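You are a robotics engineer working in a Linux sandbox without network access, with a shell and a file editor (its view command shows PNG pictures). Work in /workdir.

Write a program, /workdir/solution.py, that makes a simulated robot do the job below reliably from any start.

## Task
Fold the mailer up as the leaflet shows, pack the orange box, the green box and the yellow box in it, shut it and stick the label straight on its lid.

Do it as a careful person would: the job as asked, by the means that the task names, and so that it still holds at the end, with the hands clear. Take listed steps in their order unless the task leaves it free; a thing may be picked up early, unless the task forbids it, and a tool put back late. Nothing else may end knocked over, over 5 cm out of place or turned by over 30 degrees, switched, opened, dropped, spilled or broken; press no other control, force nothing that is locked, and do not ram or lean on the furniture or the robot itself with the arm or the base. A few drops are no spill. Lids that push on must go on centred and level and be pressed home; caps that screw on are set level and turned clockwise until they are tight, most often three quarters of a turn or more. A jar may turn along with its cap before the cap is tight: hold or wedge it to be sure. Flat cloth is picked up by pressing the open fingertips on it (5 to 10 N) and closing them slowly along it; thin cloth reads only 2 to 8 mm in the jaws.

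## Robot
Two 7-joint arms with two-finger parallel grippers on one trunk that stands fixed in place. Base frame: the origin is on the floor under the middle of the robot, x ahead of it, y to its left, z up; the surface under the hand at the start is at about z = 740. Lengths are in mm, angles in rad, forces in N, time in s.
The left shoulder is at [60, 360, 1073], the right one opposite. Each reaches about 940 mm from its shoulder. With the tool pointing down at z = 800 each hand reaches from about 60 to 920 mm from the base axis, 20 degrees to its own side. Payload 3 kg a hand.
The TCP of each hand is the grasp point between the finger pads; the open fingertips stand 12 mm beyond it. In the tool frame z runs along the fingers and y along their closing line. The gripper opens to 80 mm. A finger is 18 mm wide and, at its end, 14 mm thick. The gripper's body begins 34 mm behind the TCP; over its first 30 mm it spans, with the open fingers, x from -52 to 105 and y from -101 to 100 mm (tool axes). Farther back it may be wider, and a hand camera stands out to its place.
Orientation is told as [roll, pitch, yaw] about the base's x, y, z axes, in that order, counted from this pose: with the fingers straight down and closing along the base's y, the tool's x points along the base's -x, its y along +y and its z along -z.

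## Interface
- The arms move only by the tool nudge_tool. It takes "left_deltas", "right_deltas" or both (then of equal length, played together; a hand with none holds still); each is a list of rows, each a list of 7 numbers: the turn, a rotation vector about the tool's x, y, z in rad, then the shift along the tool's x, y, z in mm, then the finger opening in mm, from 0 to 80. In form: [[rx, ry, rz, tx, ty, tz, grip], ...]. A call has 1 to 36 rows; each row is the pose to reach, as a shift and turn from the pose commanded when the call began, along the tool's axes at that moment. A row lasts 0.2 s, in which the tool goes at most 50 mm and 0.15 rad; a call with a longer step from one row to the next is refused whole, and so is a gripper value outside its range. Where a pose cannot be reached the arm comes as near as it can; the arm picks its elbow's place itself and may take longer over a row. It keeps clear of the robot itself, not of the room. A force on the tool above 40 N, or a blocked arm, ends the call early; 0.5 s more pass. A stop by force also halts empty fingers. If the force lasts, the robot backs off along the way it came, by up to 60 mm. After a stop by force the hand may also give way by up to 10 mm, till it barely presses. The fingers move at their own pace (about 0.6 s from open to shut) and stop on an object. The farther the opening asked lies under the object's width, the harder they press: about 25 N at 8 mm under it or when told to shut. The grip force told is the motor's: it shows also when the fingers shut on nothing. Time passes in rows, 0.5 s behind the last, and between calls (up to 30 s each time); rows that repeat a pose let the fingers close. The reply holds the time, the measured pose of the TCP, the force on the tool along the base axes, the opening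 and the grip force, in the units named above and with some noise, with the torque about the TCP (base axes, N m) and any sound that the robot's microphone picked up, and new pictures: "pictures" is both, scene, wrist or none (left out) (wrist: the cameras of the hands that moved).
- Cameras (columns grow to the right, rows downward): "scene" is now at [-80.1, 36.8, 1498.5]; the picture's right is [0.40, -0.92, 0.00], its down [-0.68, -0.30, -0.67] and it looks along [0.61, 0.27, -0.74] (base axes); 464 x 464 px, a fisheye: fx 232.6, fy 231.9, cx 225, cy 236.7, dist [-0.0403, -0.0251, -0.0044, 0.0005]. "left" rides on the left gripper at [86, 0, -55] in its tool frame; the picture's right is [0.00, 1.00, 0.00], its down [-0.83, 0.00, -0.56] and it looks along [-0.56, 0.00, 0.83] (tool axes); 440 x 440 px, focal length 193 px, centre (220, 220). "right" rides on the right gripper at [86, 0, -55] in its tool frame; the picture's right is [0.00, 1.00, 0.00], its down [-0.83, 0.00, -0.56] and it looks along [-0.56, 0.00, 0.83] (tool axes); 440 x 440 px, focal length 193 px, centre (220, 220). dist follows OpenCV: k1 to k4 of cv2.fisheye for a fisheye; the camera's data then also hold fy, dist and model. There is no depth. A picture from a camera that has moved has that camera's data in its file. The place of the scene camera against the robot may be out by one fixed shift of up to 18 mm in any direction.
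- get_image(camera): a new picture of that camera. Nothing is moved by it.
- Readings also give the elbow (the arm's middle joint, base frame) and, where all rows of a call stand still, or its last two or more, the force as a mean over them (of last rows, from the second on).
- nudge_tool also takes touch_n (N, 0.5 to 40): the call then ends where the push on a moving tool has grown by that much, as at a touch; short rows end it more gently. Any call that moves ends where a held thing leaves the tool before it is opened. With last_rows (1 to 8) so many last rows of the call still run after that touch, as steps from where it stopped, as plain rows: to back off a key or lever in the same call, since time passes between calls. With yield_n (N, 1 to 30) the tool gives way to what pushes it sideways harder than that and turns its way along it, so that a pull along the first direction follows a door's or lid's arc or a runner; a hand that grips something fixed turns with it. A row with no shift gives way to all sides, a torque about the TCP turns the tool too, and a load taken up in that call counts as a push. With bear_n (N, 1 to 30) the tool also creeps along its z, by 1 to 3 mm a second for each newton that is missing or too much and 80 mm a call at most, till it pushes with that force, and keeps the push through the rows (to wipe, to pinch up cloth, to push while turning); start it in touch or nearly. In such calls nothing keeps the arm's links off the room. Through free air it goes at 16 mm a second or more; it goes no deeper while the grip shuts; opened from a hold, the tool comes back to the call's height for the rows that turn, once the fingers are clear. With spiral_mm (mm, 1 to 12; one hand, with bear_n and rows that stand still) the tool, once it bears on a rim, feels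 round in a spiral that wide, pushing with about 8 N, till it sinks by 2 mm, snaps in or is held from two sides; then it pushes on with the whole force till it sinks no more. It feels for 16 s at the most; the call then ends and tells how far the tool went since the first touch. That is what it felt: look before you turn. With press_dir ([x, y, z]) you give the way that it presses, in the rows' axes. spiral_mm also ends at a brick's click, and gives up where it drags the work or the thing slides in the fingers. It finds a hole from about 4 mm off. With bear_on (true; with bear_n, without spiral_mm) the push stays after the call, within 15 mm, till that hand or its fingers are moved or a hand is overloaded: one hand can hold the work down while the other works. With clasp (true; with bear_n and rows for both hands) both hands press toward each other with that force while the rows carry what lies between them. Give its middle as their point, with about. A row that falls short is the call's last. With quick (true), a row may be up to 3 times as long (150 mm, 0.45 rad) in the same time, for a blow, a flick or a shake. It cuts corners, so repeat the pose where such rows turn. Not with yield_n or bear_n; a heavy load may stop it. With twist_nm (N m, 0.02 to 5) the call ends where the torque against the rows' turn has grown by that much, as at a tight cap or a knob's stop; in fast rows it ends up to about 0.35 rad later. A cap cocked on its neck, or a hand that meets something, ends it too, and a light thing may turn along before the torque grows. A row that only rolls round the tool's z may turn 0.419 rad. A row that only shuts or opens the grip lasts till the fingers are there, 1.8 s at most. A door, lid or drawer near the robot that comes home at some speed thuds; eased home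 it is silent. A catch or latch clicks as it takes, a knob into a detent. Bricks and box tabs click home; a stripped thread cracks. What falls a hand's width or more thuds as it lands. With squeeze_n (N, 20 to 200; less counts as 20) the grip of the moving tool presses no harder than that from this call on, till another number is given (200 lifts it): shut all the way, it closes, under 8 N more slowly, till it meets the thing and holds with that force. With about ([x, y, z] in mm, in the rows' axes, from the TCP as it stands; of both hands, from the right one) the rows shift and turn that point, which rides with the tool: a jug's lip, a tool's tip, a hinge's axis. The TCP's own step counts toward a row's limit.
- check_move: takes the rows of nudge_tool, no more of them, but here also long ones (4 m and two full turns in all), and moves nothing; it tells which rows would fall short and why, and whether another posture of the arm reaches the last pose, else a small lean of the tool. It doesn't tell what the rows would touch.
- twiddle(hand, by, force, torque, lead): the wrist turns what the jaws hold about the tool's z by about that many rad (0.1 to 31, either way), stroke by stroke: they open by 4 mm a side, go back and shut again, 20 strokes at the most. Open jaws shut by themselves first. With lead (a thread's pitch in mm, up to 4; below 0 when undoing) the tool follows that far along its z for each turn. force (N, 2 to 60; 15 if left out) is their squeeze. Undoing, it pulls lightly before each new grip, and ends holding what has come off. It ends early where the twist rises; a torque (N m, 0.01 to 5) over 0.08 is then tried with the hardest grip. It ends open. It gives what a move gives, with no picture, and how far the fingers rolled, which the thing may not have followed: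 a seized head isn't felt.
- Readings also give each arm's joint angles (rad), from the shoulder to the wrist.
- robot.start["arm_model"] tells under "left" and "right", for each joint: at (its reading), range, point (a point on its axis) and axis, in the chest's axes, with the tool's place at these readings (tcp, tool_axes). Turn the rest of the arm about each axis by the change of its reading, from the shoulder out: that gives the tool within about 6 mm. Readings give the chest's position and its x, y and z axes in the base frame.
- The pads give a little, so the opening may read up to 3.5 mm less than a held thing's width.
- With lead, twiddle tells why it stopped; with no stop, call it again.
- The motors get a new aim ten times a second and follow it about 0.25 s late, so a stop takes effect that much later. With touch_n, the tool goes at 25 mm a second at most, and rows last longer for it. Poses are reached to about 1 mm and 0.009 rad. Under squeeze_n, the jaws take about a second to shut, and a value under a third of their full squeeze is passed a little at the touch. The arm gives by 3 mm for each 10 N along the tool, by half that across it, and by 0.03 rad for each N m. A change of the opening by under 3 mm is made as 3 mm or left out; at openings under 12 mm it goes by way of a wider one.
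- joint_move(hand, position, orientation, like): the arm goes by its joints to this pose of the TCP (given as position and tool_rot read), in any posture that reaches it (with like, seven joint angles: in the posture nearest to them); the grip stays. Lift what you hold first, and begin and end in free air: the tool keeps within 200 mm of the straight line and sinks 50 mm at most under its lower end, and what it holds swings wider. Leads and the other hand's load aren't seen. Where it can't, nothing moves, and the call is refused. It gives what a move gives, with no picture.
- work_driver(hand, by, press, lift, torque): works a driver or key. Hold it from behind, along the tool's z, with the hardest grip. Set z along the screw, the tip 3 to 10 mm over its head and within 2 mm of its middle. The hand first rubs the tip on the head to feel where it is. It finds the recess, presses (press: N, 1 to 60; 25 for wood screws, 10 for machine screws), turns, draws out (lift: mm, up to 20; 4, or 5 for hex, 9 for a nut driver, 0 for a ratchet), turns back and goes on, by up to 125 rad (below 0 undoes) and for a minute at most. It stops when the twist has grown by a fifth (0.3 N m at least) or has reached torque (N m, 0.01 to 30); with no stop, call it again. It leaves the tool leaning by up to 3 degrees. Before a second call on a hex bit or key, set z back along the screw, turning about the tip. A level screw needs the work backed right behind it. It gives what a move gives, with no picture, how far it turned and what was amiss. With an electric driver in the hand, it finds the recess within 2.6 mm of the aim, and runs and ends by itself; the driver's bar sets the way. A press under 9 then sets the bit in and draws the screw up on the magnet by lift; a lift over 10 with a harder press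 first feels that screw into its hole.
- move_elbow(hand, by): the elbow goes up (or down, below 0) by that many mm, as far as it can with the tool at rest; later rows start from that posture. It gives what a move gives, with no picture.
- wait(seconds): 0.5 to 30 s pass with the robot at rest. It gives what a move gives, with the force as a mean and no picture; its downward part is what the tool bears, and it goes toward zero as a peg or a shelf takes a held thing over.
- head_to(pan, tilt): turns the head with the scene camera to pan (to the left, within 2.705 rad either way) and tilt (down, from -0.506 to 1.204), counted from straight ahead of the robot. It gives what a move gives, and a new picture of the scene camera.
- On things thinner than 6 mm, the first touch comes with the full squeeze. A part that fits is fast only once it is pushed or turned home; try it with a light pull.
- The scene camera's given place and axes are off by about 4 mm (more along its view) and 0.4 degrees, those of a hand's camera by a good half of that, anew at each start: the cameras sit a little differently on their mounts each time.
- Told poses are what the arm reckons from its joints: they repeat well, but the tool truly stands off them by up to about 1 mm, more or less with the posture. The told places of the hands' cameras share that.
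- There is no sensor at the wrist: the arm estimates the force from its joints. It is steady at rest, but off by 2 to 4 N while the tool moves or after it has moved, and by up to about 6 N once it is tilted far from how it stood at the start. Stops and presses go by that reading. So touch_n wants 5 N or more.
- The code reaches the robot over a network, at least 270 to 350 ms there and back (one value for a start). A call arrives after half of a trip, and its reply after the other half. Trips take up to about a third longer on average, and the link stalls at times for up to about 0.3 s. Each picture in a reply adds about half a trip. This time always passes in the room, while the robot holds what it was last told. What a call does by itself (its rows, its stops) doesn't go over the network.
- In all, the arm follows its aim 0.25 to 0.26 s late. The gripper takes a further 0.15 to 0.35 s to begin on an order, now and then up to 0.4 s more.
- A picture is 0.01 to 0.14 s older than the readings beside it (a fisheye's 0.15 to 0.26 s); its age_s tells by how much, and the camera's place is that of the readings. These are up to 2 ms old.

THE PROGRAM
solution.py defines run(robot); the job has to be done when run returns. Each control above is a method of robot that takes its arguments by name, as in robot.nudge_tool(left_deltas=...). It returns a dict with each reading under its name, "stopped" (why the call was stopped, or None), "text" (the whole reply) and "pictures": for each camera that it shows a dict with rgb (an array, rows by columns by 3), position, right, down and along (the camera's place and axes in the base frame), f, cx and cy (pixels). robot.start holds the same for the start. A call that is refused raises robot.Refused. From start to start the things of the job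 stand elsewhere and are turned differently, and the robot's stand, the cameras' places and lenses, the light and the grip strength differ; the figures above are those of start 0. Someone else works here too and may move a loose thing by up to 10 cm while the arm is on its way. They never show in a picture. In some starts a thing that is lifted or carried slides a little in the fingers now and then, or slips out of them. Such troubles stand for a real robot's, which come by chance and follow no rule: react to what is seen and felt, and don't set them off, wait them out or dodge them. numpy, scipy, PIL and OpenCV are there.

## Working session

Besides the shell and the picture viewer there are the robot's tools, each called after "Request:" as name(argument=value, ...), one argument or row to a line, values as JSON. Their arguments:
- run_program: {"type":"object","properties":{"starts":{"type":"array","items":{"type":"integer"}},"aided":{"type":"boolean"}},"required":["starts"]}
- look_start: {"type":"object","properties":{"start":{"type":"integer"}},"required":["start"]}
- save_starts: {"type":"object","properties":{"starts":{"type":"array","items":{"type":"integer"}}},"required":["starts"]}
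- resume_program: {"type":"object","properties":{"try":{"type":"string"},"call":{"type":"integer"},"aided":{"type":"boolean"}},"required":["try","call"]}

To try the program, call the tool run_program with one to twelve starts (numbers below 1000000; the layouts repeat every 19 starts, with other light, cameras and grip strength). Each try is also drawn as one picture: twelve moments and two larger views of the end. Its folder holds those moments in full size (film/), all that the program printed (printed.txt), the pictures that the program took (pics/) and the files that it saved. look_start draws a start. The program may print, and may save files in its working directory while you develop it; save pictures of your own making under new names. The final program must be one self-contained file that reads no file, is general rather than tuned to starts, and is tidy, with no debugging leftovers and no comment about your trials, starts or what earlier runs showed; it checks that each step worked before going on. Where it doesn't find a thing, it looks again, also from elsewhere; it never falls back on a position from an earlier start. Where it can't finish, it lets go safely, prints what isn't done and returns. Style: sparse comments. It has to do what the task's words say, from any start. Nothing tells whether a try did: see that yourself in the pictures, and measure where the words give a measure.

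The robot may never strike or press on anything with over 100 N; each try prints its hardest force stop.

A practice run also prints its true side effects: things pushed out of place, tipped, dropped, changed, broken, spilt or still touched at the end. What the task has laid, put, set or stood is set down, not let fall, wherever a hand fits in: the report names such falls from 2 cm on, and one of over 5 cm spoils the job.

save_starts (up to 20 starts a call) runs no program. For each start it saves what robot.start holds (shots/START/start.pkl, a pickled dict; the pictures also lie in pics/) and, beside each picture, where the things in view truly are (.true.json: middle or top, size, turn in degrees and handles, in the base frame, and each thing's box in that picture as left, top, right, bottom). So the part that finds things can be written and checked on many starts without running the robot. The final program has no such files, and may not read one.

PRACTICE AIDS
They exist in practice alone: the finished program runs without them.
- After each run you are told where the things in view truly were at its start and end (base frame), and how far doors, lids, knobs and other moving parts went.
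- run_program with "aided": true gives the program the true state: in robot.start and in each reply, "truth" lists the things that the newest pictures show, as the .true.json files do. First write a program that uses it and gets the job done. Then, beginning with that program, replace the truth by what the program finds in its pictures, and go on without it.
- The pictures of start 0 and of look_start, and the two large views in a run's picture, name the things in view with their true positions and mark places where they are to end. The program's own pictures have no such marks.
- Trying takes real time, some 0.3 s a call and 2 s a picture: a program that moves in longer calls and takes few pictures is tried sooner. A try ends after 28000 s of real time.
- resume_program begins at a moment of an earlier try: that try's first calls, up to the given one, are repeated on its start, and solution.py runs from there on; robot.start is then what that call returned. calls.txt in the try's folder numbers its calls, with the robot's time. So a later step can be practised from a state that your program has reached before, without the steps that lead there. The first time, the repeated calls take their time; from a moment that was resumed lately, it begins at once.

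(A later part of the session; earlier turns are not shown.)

```bash
cd /workdir; sed -n 330,700p src/e_job.py
```

```text
            axes, normal = hand(lean + 180, lean, tilt), np.array([sin(angle), 0, -cos(angle)])
            point = np.array([61.5 + radius * cos(angle), -76 - out, 1.5 + radius * sin(angle)]) + 1.5 * normal
            return against(axes, point, 0, normal, 3)

        if self.mailer['back'] < 20:
            self.lift_back()
        else:
            self.go(-1, shifted(behind(18, 130), 130 * UP))
            self.hold_flap(1)
        self.fly({-1: [behind(18, 110)]})
        self.go(-1, *map(behind, [18, *range(20, 125, 4), *range(127, 149, 3)]))
        self.arms.wait(8)
        self.fly({-1: [*map(behind, range(140, 55, -8)), behind(56, 140)]})
        self.let_go(1)

    def push_wing(self, side, axes, y, start, end, dwell=0):
        """Pushes a wing of the standing lid along x."""
        away = (start, side * 230, 140)
        self.fly({side: [at(axes, (start, side * 230, 190)), at(axes, away), at(axes, (start, side * y, 137))]})
        self.go(side, *[at(axes, (end, side * y, 137))] * (1 + dwell), step=14)
        self.fly({side: [at(axes, (start, side * (y + 5), 137)), at(axes, away)]})

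    def fold_ears(self, side):
        """Sweeps both ears inward one by one, then bends them together past square."""
        def jaws(x, y, grip, z=20):
            return at(hand(-90 * side, 90 * side, 50), (x, side * y, z), grip, (9, 0, 12))

        self.hold_flap(-side)
        if self.mailer['back'] > 76:
            # With the back wall leaning out a little, its ear swings clear of the side flap.
            self.push_wing(-1, hand(90, -90, 70), 118, 0, 78)
        self.fly({side: [jaws(20, 230, 80, 150), jaws(20, 220, 80, 90)]})
        self.go(side, jaws(48, 175, 80), jaws(48, 134, 80), step=20)
        self.go(side, jaws(20, 134, 80), jaws(0, 132, 80), jaws(0, 118, 56), jaws(0, 99, 44), jaws(0, 99, 44), step=8)
        self.go(side, jaws(0, 185, 44), jaws(-125, 185, 0), jaws(-125, 134, 0), step=20)
        self.go(side, jaws(-70, 136, 0), jaws(-50, 130, 0), jaws(-36, 116, 0), jaws(-32, 99, 0), step=8)
        self.go(side, jaws(-32, 160, 0), jaws(2, 160, 48), jaws(2, 150, 48), step=20)
        self.go(side, jaws(2, 120, 48), jaws(2, 95, 40), step=8)
        self.go(side, jaws(2, 76, 40), jaws(2, 76, 76), jaws(2, 76, 76), step=5)
        self.arms.wait(3)
        self.go(side, jaws(7, 76, 76), step=2)
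        self.arms.wait(3)
        self.fly({side: [jaws(0, 130, 50, 30), jaws(0, 200, 50, 80)]}, step=15)
        self.let_go(-side)

    def stand_walls(self):
        """Nudges the front and back wall upright."""
        axes = hand(-90, 90, 60)
        self.hold_flap(-1)
        self.fly({1: [at(axes, (-110, 200, 150)), at(axes, (-110, 170, 70))]})
        self.go(1, *[at(axes, (x, y, 55)) for x, y in ((-110, 80), (-78, 80), (-75, 80), (-95, 80))], at(axes, (-95, 200, 90)), step=15)
        self.push_wing(1, axes, 135, 95 + 135 * cos(self.mailer['back']) / sin(self.mailer['back']), 66)
        self.let_go(-1)

    def flatten_wing(self):
        """Bends the right wing back out of the right wall's way."""
        self.hold_wall(1, hand(180, 90, 40), -10)
        self.push_wing(-1, hand(90, -90, 70), 120, 10, 88, 5)
        self.let_go(1)

    def fold_wall(self, side):
        if side > 0:
            self.hold_flap(-1)
        else:
            self.hold_wall(1, hand(180, 90, 40), -10)
        x = -5 if side > 0 else -25
        self.roll_wall(side, x)
        self.latch_wall(side, x)
        self.let_go(-side)

    def roll_wall(self, side, x):
        """Lifts the flap's end by friction and rolls it up over the ears until the jaws straddle it."""
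        def rim(angle, bite, by=0):
            return shifted(at_rim(side, 0, 176, 72, angle, bite), by)

        def behind(outer, fold, radius, tilt, grip, camera=180, share=1.0):
            inner = outer + fold
            y = 98.5 + 73 * cos(outer) + 6.8 * cos(outer + fold / 2) + radius * cos(inner) + 1.5 * sin(inner)
            z = 1.5 + 73 * sin(outer) + 6.8 * sin(outer + fold / 2) + radius * sin(inner) - 1.5 * cos(inner)
            axes = hand(180 - side * (180 - camera), 90 * side, tilt)
            corners = fingertips(grip) @ axes.T
            foremost = np.average(corners, 0, np.exp(-side * corners[:, 1] / 1.5))
            return np.array([x * share, side * y, z]) - foremost * (0, 1, 1), axes, grip

        def straddle(z, tilt, grip):
            return at(hand(180, 90 * side, tilt), (x, side * 101, z), grip, (0, side * grip / 2, 12))

        self.go(side, rim(0, -8, 130 * UP))
        self.skim({side: rim(0, -8, SKIM * UP)})
        self.go(side, *[rim(0, bite, SKIM * UP) for bite in (2, 6, 6)], step=1.3)
        self.go(side, *[rim(angle, np.interp(angle, [20, 60], [6, 3])) for angle in range(3, 61, 3)])
        self.go(side, behind(3, 80, 50, 20, 0, 90, 0), behind(12, 82, 45, 20, 0, 100, 0.3),
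                behind(22, 82, 45, 22, 0, 140, 0.7), behind(32, 82, 45, 28, 0), step=6)
        self.go(side, behind(40, 82, 45, 35, 70), behind(50, 82, 45, 42, 70), behind(60, 84, 45, 44, 70), step=6)
        self.go(side, behind(72, 86, 45, 38, 70), behind(72, 86, 45, 38, 42), behind(80, 88, 45, 30, 42),
                behind(88, 90, 45, 22, 42), step=6)
        self.go(side, straddle(50, 10, 42), straddle(35, 0, 42), step=4)
        self.go(side, *[straddle(35, 0, grip) for grip in (36, 30, 24)], step=3)

    def latch_wall(self, side, x):
        """Squeezes the double wall and rocks the palm on its top until the tabs click into the floor."""
        def palm(z, tilt=0, grip=0):
            return at(hand(180, -90 * side, tilt), (x, side * 95, z - 20), grip, (0, 0, -14))

        self.go(side, *[palm(82)] * 4, step=2)
        for _ in range(4):
            if self.arms.width(side) < 12:
                break
            self.go(side, *[palm(82, 6)] * 3, *[palm(82, -4)] * 3, palm(82), swing=0.045)
        reply = self.go(side, palm(70), step=1.6)
        for _ in range(30):
            if 'click' in reply['text']:
                break
            z = max(self.arms.pose(side)[0][2] - TABLE + 23.7, 65)
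            reply = self.go(side, *[palm(z, 8)] * 3, *[palm(z, -3)] * 2, swing=0.045)
        else:
            raise Trouble('the tabs did not click')
        self.go(side, palm(76), step=2, swing=0.045)
        self.arms.settle([side])
        self.fly({side: [(*self.here(side)[:2], 36)] * 3 + [palm(140, 0, 36)]}, step=20)

    # -- Packing --

    def choose_grip(self, name):
        """The box's frame turned so that the hand comes from the end with most room, and the opening to use."""
        box, (_, _, back, _), width = self.boxes[name], SLOTS[name], BOXES[name][1]
        others = [place(ring(*np.divide(BOXES[other], 2), 16, 4), pose) for other, pose in self.boxes.items() if pose and other != name]
        obstacles = np.vstack([*others, surface(mailer_bodies(self.mailer)), place(ring(80, 60), self.label)])
        choices = []
        for yaw in ((box['yaw'] + 40) % 180 - 40 + flip for flip in (0, -180, 180)):
            for spare in (16, 8):
                half = (width + spare) / 2
                room = [(-back - 14, -back + 10, -half - 17, half + 17, 5), (-back - 60, -back + 35, -104, 104, 45),
                        (-back - 135, -back, -18, 18, 30)]
                gap = clearance(room, dict(box, yaw=yaw), obstacles)[0]
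                if -110 < yaw < 155:
                    choices.append((min(gap, 4) + spare / 10 - abs(yaw - 50) / 200, dict(box, yaw=yaw), 2 * half))
        return max(choices, key=lambda choice: choice[0])[1:]

    def pick(self, name):
        _, _, back, slant = SLOTS[name]
        self.go(1, *self.aside(1))
        for shift in (0, 150, -150):
            rough = {other: spot_box(self.views, other, self.table) for other in self.boxes}
            if rough[name]:
                break
            self.views = self.peek({-1: [tcp(hand(), (40, shift, 280), 80)]}, 'both', frame=dict(self.board, yaw=0.0))
        else:
            raise Trouble(f'the {name} box cannot be found')
        above = dict(rough[name], yaw=(self.board['yaw'] + 40) % 180 - 40)
        view, = self.peek({-1: [tcp(hand(), (10, 0, 170), 80)]}, frame=above)
        self.boxes = {other: guess and (find_box(view, other, guess, self.board) or guess) for other, guess in rough.items()}

        def jaws(up, grip):
            return at(hand(180, 180, slant), (-back, 0, 7 + up), grip)

        for height in (80, 40, 40, 40, 40, 40):
            frame, opening = self.choose_grip(name)
            view, = self.peek({-1: [jaws(height, opening)]}, frame=frame, step=30)
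            self.boxes[name] = find_box(view, name, frame, self.board)
            if not self.boxes[name]:
                raise Trouble(f'the {name} box is not where it was')
            if height < 80 and distance(frame, self.boxes[name]) < 6:
                break
        frame, opening = self.choose_grip(name)
        self.go(-1, jaws(20, opening), jaws(0, opening), *[jaws(0, 0)] * 4, frame=frame, step=5)
        if abs(self.arms.width(-1) - BOXES[name][1] + 2) > 5:
            raise Trouble(f'the {name} box is not in the jaws')
        self.go(-1, jaws(120, 0), frame=frame, step=25, carrying=True)

    def pack(self, name):
        (x, y, z), tilt, _, _ = SLOTS[name]
        axes, opening = hand(180, 90, tilt), BOXES[name][1] + 7

        def way(grip):
            return [tcp(hand(), (-25, -170, 135), grip), tcp(axes, (x, 0.7 * y, 130), grip), tcp(axes, (x, 0.8 * y, z + 25), grip)]

        self.pick(name)
        self.go(-1, *way(0), step=30, carrying=True)
        self.go(-1, tcp(axes, (x, y, z)), step=4, carrying=True)
        self.fly({-1: [tcp(axes, (x, y, z), opening)] * 4 + way(opening)[::-1]}, step=30)

    # -- Shutting --

    def pin(self, side):
        self.hold_wall(side, hand(-90 * side, 90 * side, 75), -43)

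    def fold_tuck(self):
        """Pinches the tuck flap from the side and rolls it forward."""
        def jaws(angle, y=-72, grip=0):
            point = knee(0) + 52 * np.array([-sin(angle), 0, cos(angle)]) + (0, y, 0)
            return tcp(turn((0, 1, 0), -angle) @ hand(90, -90, 90), point, grip)

        self.pin(1)
        self.fly({-1: [jaws(0, -230, 70), jaws(0, -130, 70)]})
        self.go(-1, jaws(0, -72, 70), *[jaws(0)] * 4, step=20)
        self.go(-1, *map(jaws, [*range(5, 101, 5), 100, 100, 100, *range(95, 59, -5)]))
        self.fly({-1: [jaws(58, -72, 30)] * 3 + [jaws(58, -220, 30)]}, step=25)
        self.let_go(1)

    def fold_wing(self, side):
        """Brings a wing round with one finger and squeezes it against the lid."""
        def jaws(x, y, grip=60):
            return at(hand(-90 * side, 90 * side, 80), (x + grip / 2, side * y, 145), grip)

        def round_to(angle):
            radius = np.interp(angle, [0, 90, 150], [48, 46, 42])
            x = 66 - radius * sin(angle) + 1.5 * cos(angle) + np.interp(angle, [80, 100], [14, 0])
            return jaws(x, 87.5 + radius * cos(angle) + 1.5 * sin(angle), 60 if angle < 115 else 68 - x)

        self.pin(-side)
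        self.fly({side: [jaws(106, 220), jaws(106, 135)]}, step=30)
        self.go(side, *map(round_to, range(0, 111, 10)))
        self.go(side, *map(round_to, range(115, 156, 5)), step=4)
        self.arms.wait(4)
        self.fly({side: [*map(round_to, range(145, 114, -10)), jaws(24, 85), jaws(24, 130), jaws(24, 220)]}, step=15)
        self.let_go(-side)

    def shut_lid(self):
        """Straddles the crease of the tuck flap, carries the lid down with the flap bent in, and presses it home."""
        def jaws(x, z, grip):
            return at(hand(90), (x + grip / 2, 0, z), grip)

        def hug(lid, tuck, radius):
            angle = lid + tuck
            x, _, z = knee(lid) + [1.5 * cos(angle) - radius * sin(angle), 0, 1.5 * sin(angle) + radius * cos(angle)]
            rear = 62.2 + (1.5 - (z - 74.5) * sin(lid)) / cos(lid)
            return jaws(x, z, min(80, rear - x))

        def on_lid(lid, radius):
            return jaws(-17.8 - radius * sin(lid) + 1.5 * cos(lid), 74.5 + radius * cos(lid) + 1.5 * sin(lid), 80)

        self.go(1, tcp(hand(90), (20, 230, 300), 60))
        self.pin(-1)
        self.fly({1: [jaws(25, 290, 60), jaws(25, 255, 60)]})
        self.go(1, jaws(25, 232, 60), jaws(27, 215, 60), jaws(27, 195, 60), jaws(22, 180, 60), hug(0, 112, 48), step=5)
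        self.go(1, *[hug(lid, 112, np.interp(lid, [20, 40, 61], [48, 44, 36])) for lid in range(3, 58, 3)])
        self.go(1, *[hug(lid, np.interp(lid, [62, 70], [112, 106]), np.interp(lid, [58, 70], [37, 27])) for lid in range(58, 71, 2)])
        self.go(1, on_lid(68, 50), on_lid(66, 72), on_lid(67, 95), on_lid(80, 97), step=4)
        self.go(1, on_lid(88, 100), on_lid(92, 100), on_lid(92, 100), step=2)
        self.fly({1: [on_lid(70, 100), jaws(-100, 200, 80)]}, step=15)
        self.let_go(-1)

    # -- The label --

    def peel_label(self):
        self.go(-1, *self.aside(-1))
        for x, z in ((45, 110), (45, 70), (30, 90), (60, 90), (45, 70)):
            views = self.peek({1: [tcp(hand(), (x, 0, z), 80)]}, frame=self.label)
            before, found = self.label, find_label(views, self.label)
            self.label = found or find_feeder(views + self.overview(), self.table) or before
            if found and z < 100 and distance(before, found) < 3:
                break
        else:
            raise Trouble('the label cannot be made out')
        end, inward = np.array([-41.0, 0, 0]), np.array([sin(45), 0, -cos(45)])
        self.fly({1: [nip(end - 60 * inward + 80 * UP, 40), nip(end - 40 * inward, 40)]}, frame=self.label)
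        self.go(1, nip(end, 40), *[nip(end + up * UP, grip) for grip, up in ((30, 0), (20, 0), (10, 1), (0, 3), (0, 4), (0, 4), (0, 4))],
                frame=self.label, step=8)
        self.go(1, nip(end + (39, 0, 104)), frame=self.label, step=5, carrying=True)

    def stick_label(self):
        """Sets the hanging label's far edge on the lid, lays it down, and pins it while the jaws let go."""
        def corner(x, z, grip=0, tilt=45):
            return nip(np.array([x, 0, z]), grip, tilt, grip / 2)

        def arc(angle):
            return corner(58.7 - 98 * cos(angle), 75 + 98 * sin(angle), 0, np.interp(angle, [10, 53], [52, 45]))

        presser = hand(-40, -40, 40)
        self.fly({1: [corner(0, 180)]}, step=12, carrying=True)
        self.go(1, corner(0, 170), corner(0, 154), step=3, carrying=True)
        self.go(1, *map(arc, range(51, 14, -3)))
        self.go(1, corner(-36.5, 92, 0, 52), step=2)
        self.go(-1, tcp(hand(-60, -60, 40), (60, -230, 200)))
        self.press(-1, presser, np.array([35, -10, 76.5]), 0, 2.5, against(presser, (100, -100, 150)))
        self.go(1, *[corner(-36.5, 92, grip, 52) for grip in (4, 8, 12, 12, 12)])
        self.go(1, corner(-45, 92, 12, 52), corner(-75, 86, 12, 52), step=2)
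        self.fly({1: [corner(-110, 110, 12, 52), corner(-110, 200, 12, 52), *self.aside(1)]}, step=25)
        self.fly({-1: [against(presser, (35, -10, 95)), at(hand(), (35, 0, 95))]}, step=20)
        for x, y in block((42, 14, -14, -42), (-20, 20), [0])[:, :2]:
            self.go(-1, *[at(hand(), (x, y, z)) for z in (84, 79, 76, 73.5, 73.5, 84)])

    def check_label(self):
        self.look()
        middle = dict(self.mailer, z=TABLE + 76.5)
        label = find_label([view for view in self.views if view.camera.name != 'scene'], middle)
        if not label or distance(label, middle) > 20:
            raise Trouble('the label is not seen straight on the lid')

    # -- The order of work --

    def attempt(self, step, rooms, angles=(), done=lambda: True):
        """Does a step and looks at what came of it, up to three times.

        angles gives, for each crease that moves, the angle it should come to rest at and by how much it may miss.
        """
        angles = dict(angles)
        for _ in range(3):
            trouble = None
            try:
                if rooms:
                    self.make_room(rooms)
                step()
            except Trouble as error:
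                trouble = error
                self.withdraw()
            self.look({crease: float(angle) for crease, (angle, _) in angles.items()})
            if not trouble and done() and all(abs(self.mailer[crease] - angle) <= slack for crease, (angle, slack) in angles.items()):
                return
        raise trouble or Trouble('it does not look as it should')

    def squared(self):
        depth = local((self.mailer['x'], self.mailer['y'], 0), self.table)[0]
        return 88 < depth < 110 and abs(self.mailer['yaw'] - self.table['yaw']) < 3

    def steps(self):
        rooms = list(ROOM)

        def step(action, room, angles=(), done=lambda: True):
            return lambda: self.attempt(action, rooms[rooms.index(room):] if room else [], angles, done)

        def ears(wall, angle):
            return {(wall + ' ear', side): (angle, 90) for side in HANDS}

        def inward(side):
            return {('front ear', side): (85, 25), ('back ear', side): (85, 25), 'front': (80, 20), 'back': (64, 25)}

        def double(side):
            return {('outer', side): (90, 6), ('top', side): (80, 40), ('inner', side): (100, 40),
                    ('front ear', side): (90, 25), ('back ear', side): (90, 25), 'front': (89, 8), 'back': (89, 8)}

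        def pack(name):
            self.attempt(lambda: self.pack(name), rooms[rooms.index('pack'):], (), lambda: packed(self.views, name, self.mailer))
            del self.boxes[name]

        return [
            ('find the things', self.survey),
            ('lay the blank square', step(lambda: self.square_up(rooms), None, (), self.squared)),
            ('raise the front wall', step(self.raise_front, None, {'front': (86, 8), **ears('front', -26)})),
            ('raise a wing', step(self.raise_wing, 'wing', {('wing', -1): (30, 13), ('wing', 1): (0, 15)})),
            ('raise the back wall', step(self.raise_back, 'back', {'back': (82, 7), 'lid': (0, 20), ('wing', -1): (33, 30),
                                                                  **ears('back', -4)})),
            ('fold in the right ears', step(lambda: self.fold_ears(-1), 'right ears', inward(-1))),
            ('fold in the left ears', step(lambda: self.fold_ears(1), 'left ears', inward(1))),
            ('stand the walls upright', step(self.stand_walls, 'left ears', {'front': (87, 5), 'back': (85, 5), ('wing', 1): (0, 20)})),
            ('fold and lock the left wall', step(lambda: self.fold_wall(1), 'left wall', double(1))),
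            ('flatten the right wing', step(self.flatten_wing, 'right wall', {('wing', -1): (-4, 14)})),
            ('fold and lock the right wall', step(lambda: self.fold_wall(-1), 'right wall', double(-1))),
            *[(f'pack the {name} box', lambda name=name: pack(name)) for name in BOXES],
            ('fold the tuck flap', step(self.fold_tuck, 'lid', {'tuck': (51, 14), 'lid': (0, 15)})),
            ('fold the right wing', step(lambda: self.fold_wing(-1), 'lid', {('wing', -1): (90, 7), 'lid': (0, 15)})),
            ('fold the left wing', step(lambda: self.fold_wing(1), 'lid', {('wing', 1): (90, 7), 'lid': (0, 15)})),
            ('shut the lid', step(self.shut_lid, 'lid', {'lid': (90, 4), 'back': (90, 5), 'tuck': (89, 20)})),
            ('peel the label', self.peel_label),
            ('stick the label on', self.stick_label),
            ('check the label', self.check_label)]


def run(robot):
    job = Job(robot)
    steps = job.steps()
    for i, (_, step) in enumerate(steps):
        try:
            step()
        except Trouble as trouble:
            job.withdraw()
            print(f'Stopped: {trouble}. Not done: ' + ', '.join(name for name, _ in steps[i:]) + '.')
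            return
    print('The mailer is folded, packed, shut and labelled.')
```

```bash
cd /workdir; cat src/a_geom.py src/d_arms.py
```

```text
"""Fold a mailer, pack three boxes in it, shut it and stick the label on its lid.

Lengths are in mm and angles in degrees. The mailer's own frame has its origin on the
table under the middle of the floor panel, x toward the lid and y to the left.
A side is 1 for left and -1 for right.
"""
import cv2
import numpy as np
from scipy.spatial.transform import Rotation

TABLE = 740.0
UP = np.array([0.0, 0.0, 1.0])
HANDS = {1: 'left', -1: 'right'}
DOWN = np.diag([-1.0, 1.0, -1.0])


class Trouble(Exception):
    """A step did not go as it should."""


def sin(angle):
    return np.sin(np.radians(angle))


def cos(angle):
    return np.cos(np.radians(angle))


def heading(angle):
    return np.array([cos(angle), sin(angle), 0.0])


def turn(axis, angle):
    x, y, z = axis
    cross = np.array([[0, -z, y], [z, 0, -x], [-y, x, 0]])
    return np.eye(3) + sin(angle) * cross + (1 - cos(angle)) * cross @ cross


def place(points, pose):
    """Points of a thing's own frame in the base frame."""
    return np.asarray(points, float) @ turn(UP, pose['yaw']).T + [pose['x'], pose['y'], pose['z']]


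def local(points, pose):
    return (np.asarray(points, float) - [pose['x'], pose['y'], pose['z']]) @ turn(UP, pose['yaw'])


def block(xs, ys, zs):
    return np.array([(x, y, z) for x in xs for y in ys for z in zs], float)


def patch(x0, x1, y0, y1, z=0.0, gap=10):
    """A level rectangle as evenly spread points."""
    xs, ys = (np.linspace(a, b, int((b - a) / gap) + 2) for a, b in ((x0, x1), (y0, y1)))
    return block(xs, ys, [z])


def ring(half_x, half_y, z=0.0, gap=10):
    points = patch(-half_x, half_x, -half_y, half_y, z, gap)
    return points[np.isclose(abs(points[:, :2]), [half_x, half_y]).any(1)]


# ---- The mailer ----

def mirrored(half):
    return half + [(x, -y) for x, y in half[::-1]]


def die_cut():
    """Each panel of the flat blank: its parent, a point and the axis of its crease, and its outline."""
    ear = [(63.5, 95), (132.3, 95), (130.3, 126), (117, 151.7), (66, 151.7), (63.5, 148)]
    wing = [(137, 87.5), (142, 105), (154, 123), (170, 138), (187, 150), (225, 150), (247, 87.5)]
    panels = {
        'floor': (None, None, None, mirrored([(-61.5, 98.5), (61.5, 98.5)])),
        'front': ('floor', (-61.5, 0), (0, 1), mirrored([(-134.5, 95), (-61.5, 95)])),
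        'back': ('floor', (61.5, 0), (0, -1), mirrored([(61.5, 95), (134.5, 95)])),
        'lid': ('back', (134.5, 0), (0, -1), mirrored([(134.5, 87.5), (254, 87.5)])),
        'tuck': ('lid', (254, 0), (0, -1), mirrored([(254, 81.5), (302, 81.5), (315, 76), (320, 64)]))}
    for side in HANDS:
        for name, parent, outline in (
                ('front ear', 'front', [(-x, y) for x, y in ear]),
                ('back ear', 'back', ear),
                ('wing', 'lid', wing),
                ('outer', 'floor', [(-62.3, 98.5), (62.3, 98.5), (62.3, 171.4), (-62.3, 171.4)]),
                ('top', ('outer', side), [(-58.5, 171.4), (58.5, 171.4), (58.5, 178.2), (-58.5, 178.2)]),
                ('inner', ('top', side), [(-58.3, 178.2), (58.3, 178.2), (55, 248), (-55, 248)])):
            outline = [(x, side * y) for x, y in outline]
            panels[name, side] = (parent, (0, outline[0][1]), (side, 0), outline)
    return panels


PANELS = die_cut()
SLABS = {name: np.array([(x, y, z) for z in (0, 3) for x, y in panel[3]]) for name, panel in PANELS.items()}


def mailer_bodies(state):
    """The corners of each panel, for a state that holds the pose and the angle of each crease."""
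    frames = {'floor': (turn(UP, state['yaw']), place((0, 0, 0), state))}
    for name, (parent, point, axis, _) in PANELS.items():
        if parent:
            axes, origin = frames[parent]
            hinge, fold = np.array([*point, 1.5]), turn((*axis, 0), state[name])
            frames[name] = axes @ fold, origin + axes @ (hinge - fold @ hinge)
    return [SLABS[name] @ axes.T + origin for name, (axes, origin) in frames.items()]


def surface(bodies, gap=12):
    """Points spread over slabs."""
    points = []
    for body in bodies:
        face = body[len(body) // 2:]
        for a, b in zip(face, np.roll(face, 1, 0)):
            for rim in np.linspace(a, b, int(np.linalg.norm(a - b) / gap) + 1, endpoint=False):
                points += [rim, (rim + face.mean(0)) / 2]
    return np.array(points)


# ---- The arms ----
# A waypoint is the TCP's place, the tool's axes and the opening of the jaws.

def hand(camera=180, lean=0, tilt=0):
    """Tool axes: fingers down and the camera toward one heading, then the wrist tilted toward another."""
    return turn(heading(lean + 90), tilt) @ turn(UP, camera - 180) @ DOWN


def at(axes, point, grip=0, spot=(0, 0, 12)):
    """The waypoint that puts a spot of the tool, by default between the fingertips, on a point."""
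    return np.array(point, float) - axes @ spot, axes, grip


def tcp(axes, point, grip=0):
    return at(axes, point, grip, (0, 0, 0))


def fingertips(grip):
    return block((-9, 9), (-grip / 2 - 14, -grip / 2, grip / 2, grip / 2 + 14), [12])


def against(axes, point, grip=0, normal=UP, blend=0.2):
    """The waypoint at which the foremost corners of the fingertips touch a surface at a point."""
    corners = fingertips(grip) @ axes.T
    depth = -corners @ normal
    middle = np.average(corners, 0, np.exp((depth - depth.max()) / blend))
    return np.array(point, float) - middle + normal * (depth.max() + middle @ normal), axes, grip


def placed(waypoint, pose):
    point, axes, grip = waypoint
    return place(point, pose), turn(UP, pose['yaw']) @ axes, grip


def shifted(waypoint, by):
    return waypoint[0] + by, *waypoint[1:]


def lean_and_spin(axes):
    """Tool axes as three numbers that blend without winding the wrist the long way round."""
    axis = np.cross(-UP, axes[:, 2])
    size = np.linalg.norm(axis)
    lean = axis * np.arctan2(size, -axes[2, 2]) / max(size, 1e-12)
    spun = Rotation.from_rotvec(-lean).as_matrix() @ axes @ DOWN
    return np.array([lean[0], lean[1], np.arctan2(spun[1, 0], spun[0, 0])])


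def blend(start, end, share):
    a, b, spin = lean_and_spin(start[1]) * (1 - share) + lean_and_spin(end[1]) * share
    axes = Rotation.from_rotvec([a, b, 0]).as_matrix() @ turn(UP, np.degrees(spin)) @ DOWN
    return start[0] + (end[0] - start[0]) * share, axes, end[2]


class Arms:
    """Moves the hands through waypoints of the base frame and keeps track of what they are told."""

    def __init__(self, robot):
        self.robot, self.reply = robot, robot.start
        self.aim = {side: (*self.pose(side), min(self.width(side), 80.0)) for side in HANDS}

    def pose(self, side):
        point, angles = (self.reply[HANDS[side] + key] for key in ('_position', '_tool_rot'))
        return np.array(point, float), Rotation.from_euler('xyz', angles).as_matrix() @ DOWN

    def width(self, side):
        return self.reply[HANDS[side] + '_width']

    def settle(self, sides=HANDS):
        """Takes the measured poses as the commanded ones, which they are in free air and after a stop."""
        for side in sides:
            self.aim[side] = (*self.pose(side), self.aim[side][2])

    def rows(self, paths, step, swing):
        rows, last = [], {side: self.aim[side] for side in paths}
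        for i in range(max(map(len, paths.values()))):
            goal = {side: path[min(i, len(path) - 1)] for side, path in paths.items()}
            count = 1 + int(max(max(np.linalg.norm(goal[side][0] - last[side][0]) / step,
                                    np.linalg.norm(lean_and_spin(goal[side][1]) - lean_and_spin(last[side][1])) / swing)
                                for side in paths) - 0.001)
            rows += [{side: blend(last[side], goal[side], (j + 1) / count) for side in paths} for j in range(count)]
            last = goal
        return rows

    def move(self, paths, step=45, swing=0.13, carrying=False, pictures=None):
        """Follows a path with one hand or both, by at most step mm and swing rad in a row."""
        rows = self.rows(paths, step, swing)
        while rows:
            batch, rows = rows[:36], rows[36:]
            options = {'pictures': pictures} if pictures and not rows else {}
            for side in paths:
                origin, axes, _ = self.aim[side]
                options[HANDS[side] + '_deltas'] = [
                    [*Rotation.from_matrix(axes.T @ row[side][1]).as_rotvec().tolist(),
                     *((row[side][0] - origin) @ axes).tolist(), float(row[side][2])] for row in batch]
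            try:
                self.reply = self.robot.nudge_tool(**options)
            except self.robot.Refused as refusal:
                raise Trouble(str(refusal))
            self.aim.update(batch[-1])
            wanted = dict(self.aim)
            stop = self.reply['stopped'] or 'out of reach' in self.reply['text'] and 'a pose is out of reach'
            if stop:
                self.settle()
                if carrying or 'left the tool' not in stop:
                    raise Trouble(stop)
                idle = {side: [wanted[side]] for side in HANDS if side not in paths}
                if idle:
                    self.move(idle, step=2)
                gaps = [sum(np.linalg.norm(row[side][0] - self.aim[side][0]) for side in paths) for row in batch]
                rows = batch[np.argmin(gaps):] + rows
        return self.reply

    def raise_elbow(self, side):
        """Brings an elbow that has swung aside back up."""
        if abs(self.reply[HANDS[side] + '_joint angles'][2]) > 0.5:
            self.reply = self.robot.move_elbow(hand=HANDS[side], by=150)
            self.settle([side])

    def wait(self, seconds):
        self.reply = self.robot.wait(seconds=seconds)
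```

```bash
cd /workdir; cat src/b_pics.py src/c_find.py
```

```text
# ---- Pictures ----

# Ranges of hue and strength in the plane of log(red / green) and log(blue / green).
COLOURS = {'brown': (-80, -30, 0.17, 1.2), 'blue': (105, 160, 0.25, 9), 'orange': (-60, -15, 0.7, 9),
           'yellow': (-100, -70, 0.6, 9), 'green': (-180, -125, 0.4, 9)}


class Camera:
    """What is learnt about a camera: its white, and how far it sits off its told place."""

    def __init__(self, name, picture):
        self.name = name
        rgb = cv2.blur(picture['rgb'], (3, 3)).reshape(-1, 3) + 1.0
        rgb = rgb[(rgb[:, 1] > 80) & (rgb.max(1) < 252)]
        counts, edges, _ = np.histogram2d(*np.log(rgb[:, ::2] / rgb[:, 1:2]).T, 60, [(-0.3, 0.3)] * 2)
        peak = np.unravel_index(cv2.GaussianBlur(counts, (0, 0), 1.5).argmax(), counts.shape)
        red, blue = np.exp(edges[list(peak)] + 0.005)
        self.white, self.grey = np.float32([red, 1, blue]), np.float32(np.median(rgb[:, 1]))
        self.fix = np.zeros(7)  # shift, turn, and by how many pixels things look too fat


class View:
    def __init__(self, camera, picture, opening=None):
        self.camera, self.picture = camera, picture
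        self.centre = np.array(picture['position'], float)
        self.axes = np.array([picture[key] for key in ('right', 'down', 'along')], float)
        self.rgb = (picture['rgb'] / camera.white).astype(np.float32) + 1
        smooth = cv2.GaussianBlur(self.rgb, (0, 0), 0.7)
        red, blue = np.log(smooth[..., ::2] / smooth[..., 1:2]).transpose(2, 0, 1)
        self.hue, self.strength = np.degrees(np.arctan2(blue, red)), np.hypot(red, blue) * (smooth.max(2) > 25)
        self.maps = {name: self.tinted(*limits) for name, limits in COLOURS.items()}
        self.maps['warm'] = np.clip((self.rgb[..., 0] - self.rgb[..., 2]) / (self.rgb[..., 0] + 10), -0.05, 0.4) / 0.35
        self.maps['light'] = np.log(self.rgb.mean(2) / camera.grey)
        self.maps['dark'] = np.float32((self.maps['light'] < -0.6) & (self.strength < 0.35))
        self.clear = np.ones(self.hue.shape, np.float32)
        if opening is not None:
            self.hide_hand(opening)

    def tinted(self, first, last, weakest, strongest):
        return np.float32((self.hue > first) & (self.hue < last) & (self.strength > weakest) & (self.strength < strongest))

    def hide_hand(self, opening):
        axes = np.array([(0, 1, 0), (-0.828, 0, -0.561), (-0.561, 0, 0.828)])
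        parts = [block((-19, 19), (-150, 150), (-31, -32))]
        for inner in (opening / 2 - 2, -opening / 2 + 2):
            outer = inner + np.sign(inner or 1) * np.array([19, 32])
            parts.append(np.vstack([block((-11, 11), (inner, outer[0]), [14]), block((-12, 12), (inner, outer[1]), [-32])]))
        for part in parts:
            seen = (part - (86, 0, -55)) @ axes.T
            paint(self.clear, seen[:, :2] / seen[:, 2:] * self.picture['f'] + (self.picture['cx'], self.picture['cy']), 0)
        self.clear[-50:] = 0

    def project(self, points):
        picture, fix = self.picture, self.camera.fix
        seen = (points - self.centre) @ self.axes.T - fix[:3]
        x, y, z = np.moveaxis(seen - np.cross(np.radians(fix[3:6]), seen), -1, 0)
        if picture.get('model') == 'fisheye':
            radius = np.hypot(x, y) + 1e-9
            angle = np.arctan2(radius, z)
            scale = angle * np.polyval([*picture['dist'][::-1], 1], angle ** 2) / radius
        else:
            scale = 1 / np.maximum(z, 10)
        return np.stack([picture['cx'] + picture['f'] * x * scale,
                         picture['cy'] + picture.get('fy', picture['f']) * y * scale], -1)

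    def cover(self, bodies):
        """The mask of convex bodies."""
        mask = np.zeros(self.clear.shape, np.float32)
        for pixels in np.split(self.project(np.vstack(bodies)), np.cumsum([len(b) for b in bodies[:-1]], dtype=int)):
            paint(mask, pixels, 1)
        return mask


def paint(image, pixels, value):
    hull = cv2.convexHull(np.int32(np.round((pixels - 0.5) * 16)))
    cv2.fillConvexPoly(image, hull, value, shift=4)


def sample(image, pixels):
    grid = np.float32(pixels - 0.5).reshape(len(pixels), -1, 2)
    return cv2.remap(image, grid, None, cv2.INTER_LINEAR).reshape(pixels.shape[:-1])


def from_above(views, key, grid):
    """The mean of one map over the views, at a grid of points."""
    total, count = 0, 0
    for view in views:
        pixels = view.project(grid)
        clear = sample(view.clear, pixels)
        total, count = total + clear * sample(view.maps[key], pixels), count + clear
    return np.float32(total / np.maximum(count, 0.9))


def match(views, pattern, centre, span, yaws, cell):
    """Where a pattern of (map, weight, points) fits best on the table: the pose and its score."""
    reach = int(max(np.hypot(*points[:, :2].T).max() for _, _, points in pattern) / cell) + 2
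    xs, ys = (middle + cell * np.arange(-(half // cell) - reach, half // cell + reach + 1)
              for middle, half in zip(centre, span))
    layers = []
    for key, weight, points in pattern:
        for z in np.unique(points[:, 2]):
            seen = from_above(views, key, np.stack(np.meshgrid(xs, ys, TABLE + z, indexing='ij'), -1)[:, :, 0])
            layers.append((seen, weight / len(points), points[points[:, 2] == z]))
    best = None, -np.inf
    for yaw in yaws:
        scores = 0
        for seen, weight, points in layers:
            kernel = np.zeros((2 * reach + 1,) * 2, np.float32)
            np.add.at(kernel, tuple(np.round(points @ turn(UP, -yaw) / cell + reach).astype(int).T[:2]), weight)
            scores = scores + cv2.matchTemplate(seen, kernel, cv2.TM_CCORR)
        i, j = np.unravel_index(scores.argmax(), scores.shape)
        if scores[i, j] > best[1]:
            best = dict(x=xs[i + reach], y=ys[j + reach], z=TABLE, yaw=float(yaw)), scores[i, j]
    return best


def contour(view, bodies):
    """Points along the silhouette, as mixes of the bodies' corners, and their outward normals."""
    pixels = view.project(np.vstack(bodies))
    mixes, normals, first = [], [], 0
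    for body in bodies:
        hull = first + cv2.convexHull(np.float32(pixels[first:first + len(body)]), returnPoints=False).ravel()
        first += len(body)
        for i, j in zip(hull, np.roll(hull, -1)):
            along = pixels[j] - pixels[i]
            length = np.linalg.norm(along)
            count = min(int(length / 3), 100)
            for share in (np.arange(count) + 0.5) / max(count, 1):
                mix = np.zeros(len(pixels))
                mix[i], mix[j] = 1 - share, share
                mixes.append(mix)
                normals.append((along[1] / length, -along[0] / length))
    return np.reshape(mixes, (-1, len(pixels))), np.reshape(normals, (-1, 2))


def edges(view, key, bodies, reach):
    """Where one map falls off near the silhouette: the mixes, the normals and the pixels found."""
    mixes, normals = contour(view, bodies)
    if not len(mixes):
        return mixes, normals, normals
    pixels = view.project(mixes @ np.vstack(bodies))
    steps = np.arange(-reach - 1.5, reach + 1.6, 0.5)
    probes = pixels[:, None] + steps[:, None] * normals[:, None]
    profile = sample(cv2.GaussianBlur(view.maps[key], (0, 0), 0.8), probes)
    fall = profile[:, :-4] - profile[:, 4:]
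    peak = (fall * (1 - 0.3 * (steps[2:-2] / reach) ** 2))[:, 1:-1].argmax(1) + 1
    before, top, after = (fall[np.arange(len(fall)), peak + i] for i in (-1, 0, 1))
    offset = steps[peak + 2] + 0.25 * np.clip((before - after) / np.minimum(before + after - 2 * top, -1e-6), -2, 2)
    good = (top > 0.3) & (sample(view.clear, probes).min(1) > 0.99)
    good &= sample(view.cover(bodies), probes[:, steps > 1.9]).max(1) < 0.5
    return mixes[good], normals[good], (pixels + offset[:, None] * normals)[good]


def fit(views, key, shape, state, doubts, reaches=(8, 5, 3, 2, 2), calibrate=False):
    """Fits the silhouette of shape(state) to the views; doubts gives the free values and their spreads."""
    cameras = list({view.camera: None for view in views}) if calibrate else []
    names, state = list(doubts), dict(state)
    values = np.concatenate([[state[name] for name in names]] + [camera.fix for camera in cameras])
    prior, spread = values.copy(), list(doubts.values())
    for camera in cameras:
        spread += [10, 10, 10, 0.4, 0.4, 0.4, 0.5] if camera.name == 'scene' else [2, 2, 2.5, 0.25, 0.25, 0.25, 0.5]
    spread = np.array(spread, float)

    def adopt(values):
        state.update(zip(names, values))
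        for camera, fix in zip(cameras, np.reshape(values[len(names):], (-1, 7))):
            camera.fix = fix.copy()
        return shape(state)

    def misses(values):
        corners = np.vstack(adopt(values))
        return np.concatenate([((view.project(mixes @ corners) - found) * normals).sum(1) + view.camera.fix[6]
                               for view, (mixes, normals, found) in zip(views, seen)])

    for reach in reaches:
        seen = [edges(view, key, adopt(values), reach) for view in views]
        miss = misses(values)
        slopes = np.array([(misses(values + step) - miss) * 100 for step in np.diag(spread / 100)]).T
        move = np.zeros(len(values))
        for _ in range(4):
            weights = 0.5 / (1 + ((miss + slopes @ move) / (0.3 * reach)) ** 2) ** 2
            weighted = slopes.T * weights
            move = -np.linalg.solve(weighted @ slopes + np.eye(len(values)), weighted @ miss + (values - prior) / spread)
        values = values + move * spread
    adopt(values)
    return state


def overlap(views, key, bodies):
    """How well the bodies and the colour near them cover each other, from 0 to 1."""
    both = either = 0
    for view in views:
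        mask = view.cover(bodies)
        colour = view.maps[key] * view.clear * cv2.dilate(mask, np.ones((25, 25), np.uint8))
        both, either = both + (mask * colour).sum(), either + np.maximum(mask * view.clear, colour).sum()
    return both / max(either, 1)


# ---- Finding things ----

BOXES = {'orange': (78, 46), 'green': (64, 42), 'yellow': (56, 36)}
BOARD = block((-65, 65), (-140, 140), (0, 8))
LABEL = block((-57, 57), (-38, 38), [0])


def best_angle(views, state, crease):
    """The angle of one crease that explains the brown best; the present one unless another is clearly better."""
    weights = [(2 * view.maps['brown'] - 1) * view.clear for view in views]

    def score(angle):
        bodies = mailer_bodies({**state, crease: angle})
        return sum((view.cover(bodies) * weight).sum() for view, weight in zip(views, weights))

    other = max(range(-30, 125, 6), key=lambda angle: score(angle) - 0.5 * abs(angle - state[crease]))
    return float(other) if score(other) > score(state[crease]) + 60 else state[crease]


def find_mailer(views, state, moved=(), span=None):
    """The mailer near a guess, with the creases that may have moved; with a span it is sought that far off."""
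    state = dict(state)
    if span:
        points = local(surface(mailer_bodies(state)), state) * (0.96, 0.96, 1)
        points[:, 2] = np.round(points[:, 2] / 25) * 25
        yaws = state['yaw'] + np.arange(-60, 61, 5)
        state.update(match(views, [('brown', 1, points)], (state['x'], state['y']), span, yaws, 8)[0])
    doubts = {'x': 20, 'y': 20, 'yaw': 5}
    doubts.update({name: 8 if name in moved else 2 for name in PANELS if name in moved or state.get(name)})
    state = fit(views, 'warm', mailer_bodies, state, doubts, (12, 8, 5))
    for _ in range(3):
        before = dict(state)
        for crease in moved:
            state[crease] = best_angle(views, state, crease)
        settled = state == before
        state = fit(views, 'warm', mailer_bodies, state, doubts, (5, 3, 2, 2))
        if settled:
            break
    return state if overlap(views, 'brown', mailer_bodies(state)) > 0.9 else None


def find_table(views, mailer):
    """A frame on the table's near edge, at y = 0."""
    xs, ys = np.arange(mailer['x'] - 350, mailer['x'], 1.0), np.arange(-400.0, 401, 8)
    grid = block(xs, ys, [TABLE]).reshape(len(xs), len(ys), 3)
    # The head sees roughly where the top begins; only the hands see its edge without the face below it.
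    top = from_above([view for view in views if view.camera.name == 'scene'], 'light', grid + (10, 0, 0)) > -0.35
    rise = 0
    for view in views:
        if view.camera.name != 'scene':
            pixels = view.project(grid)
            light, clear = sample(view.maps['light'], pixels), sample(view.clear * (1 - view.maps['brown']), pixels)
            rise = rise + np.clip(light[6:] - light[:-6], 0, 0.3) * (clear[6:] * clear[:-6] > 0.99) * top[6:]
    best = None, 0.05 * len(ys)
    for yaw in np.arange(-8, 8.1, 0.5):
        votes = sum(np.roll(column, round(y * sin(yaw))) for column, y in zip(rise.T, ys))
        votes = np.convolve(votes, np.ones(5) / 5, 'same')
        if votes.max() > best[1]:
            best = dict(x=xs[votes.argmax() + 3], y=0.0, z=TABLE, yaw=yaw), votes.max()
    return best[0]


def seek(views, pattern, table, yaws, cell):
    """Matches a pattern anywhere on the table."""
    return match(views, pattern, (table['x'] + 260, 0), (230, 640), yaws, cell)


def find_board(views, table):
    pose, score = seek(views, [('blue', 1, ring(52, 128, 8)), ('blue', -1, ring(80, 155, 8))], table, range(0, 180, 6), 8)
    if score > 0.3:
        return fit(views, 'blue', lambda state: [place(BOARD, state)], pose, dict(x=10, y=10, yaw=4))


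def find_feeder(views, table):
    """The label's frame on the feeder, x away from its free end."""
    body = np.vstack([patch(-25, 78, y, y + 6, 72) for y in (-53, 47)] + [patch(66, 78, -45, 45, 72)])
    pattern = [('dark', 1, body), ('dark', 0.5, patch(-20, 70, -45, 45, 20)), ('dark', -1, patch(-20, 48, -28, 28, 75)),
               ('dark', -0.3, ring(100, 100, 75))]
    pose, score = seek(views, pattern, table, range(-60, 61, 6), 6)
    if score > 0.5:
        return dict(pose, z=TABLE + 75.5)


def label_map(view):
    view.maps['label'] = 2.5 * np.clip(cv2.morphologyEx(view.maps['light'], cv2.MORPH_CLOSE, np.ones((9, 9))), -0.3, 0.5)


def find_label(views, guess):
    for view in views:
        label_map(view)
    pose = fit(views, 'label', lambda state: [place(LABEL, state)], guess, dict(x=15, y=15, yaw=8), (14, 10, 6, 3, 2, 2))
    seen = sum(len(edges(view, 'label', [place(LABEL, pose)], 1.5)[0]) for view in views)
    if seen > 0.5 * sum(len(contour(view, [place(LABEL, pose)])[0]) for view in views):
        return pose


def box_body(name, pose):
    length, width = BOXES[name]
    return place(block((-length / 2, length / 2), (-width / 2, width / 2), (0, 16)), pose)


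def spot_box(views, name, table):
    """Roughly where a box lies on the table."""
    pose, score = seek(views, [(name, 1, patch(-25, 25, -25, 25, 18, 5))], table, [0], 5)
    return pose if score > 0.02 else None


def find_box(view, name, guess, board):
    """A box in a close view."""
    length, width = BOXES[name]
    first, last = COLOURS[name][:2]
    card = cv2.dilate(cv2.morphologyEx(view.maps['brown'], cv2.MORPH_OPEN, np.ones((7, 7))), np.ones((5, 5)))
    tint = np.maximum(view.maps[name], view.tinted(first - 5, last + 5, 0.22, 9) * (1 - card))
    near = view.cover([place(block((-140, 140), (-140, 140), (0, 24)), guess)]) * view.clear
    count, parts = cv2.connectedComponents(np.uint8(cv2.dilate(tint * near, np.ones((3, 3)))))
    sizes = np.bincount(parts.ravel(), (view.maps[name] * near).ravel(), count)
    if sizes.max() < 60:
        return None
    view.maps['box'] = np.zeros_like(tint)
    paint(view.maps['box'], np.argwhere((parts == sizes.argmax()) & (tint > 0))[:, ::-1] + 0.5, 1)
    pattern = [('box', 1, patch(-length / 2, length / 2, -width / 2, width / 2, 16, 3))]
    pose = match([view], pattern, (guess['x'], guess['y']), (140, 140), range(0, 180, 6), 3)[0]
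    if board and (abs(local((pose['x'], pose['y'], 0), board)[:2]) < (65, 140)).all():
        pose['z'] += 8
    pose = fit([view], 'box', lambda state: [box_body(name, state)], pose, dict(x=10, y=10, yaw=10), (10, 8, 5, 3, 2))
    return pose if overlap([view], 'box', [box_body(name, pose)]) > 0.55 else None


def packed(views, name, mailer):
    grid = place(patch(-56, 56, -84, 84, 17, 2), mailer)[None]
    return from_above(views, name, grid).mean() > 0.004
```

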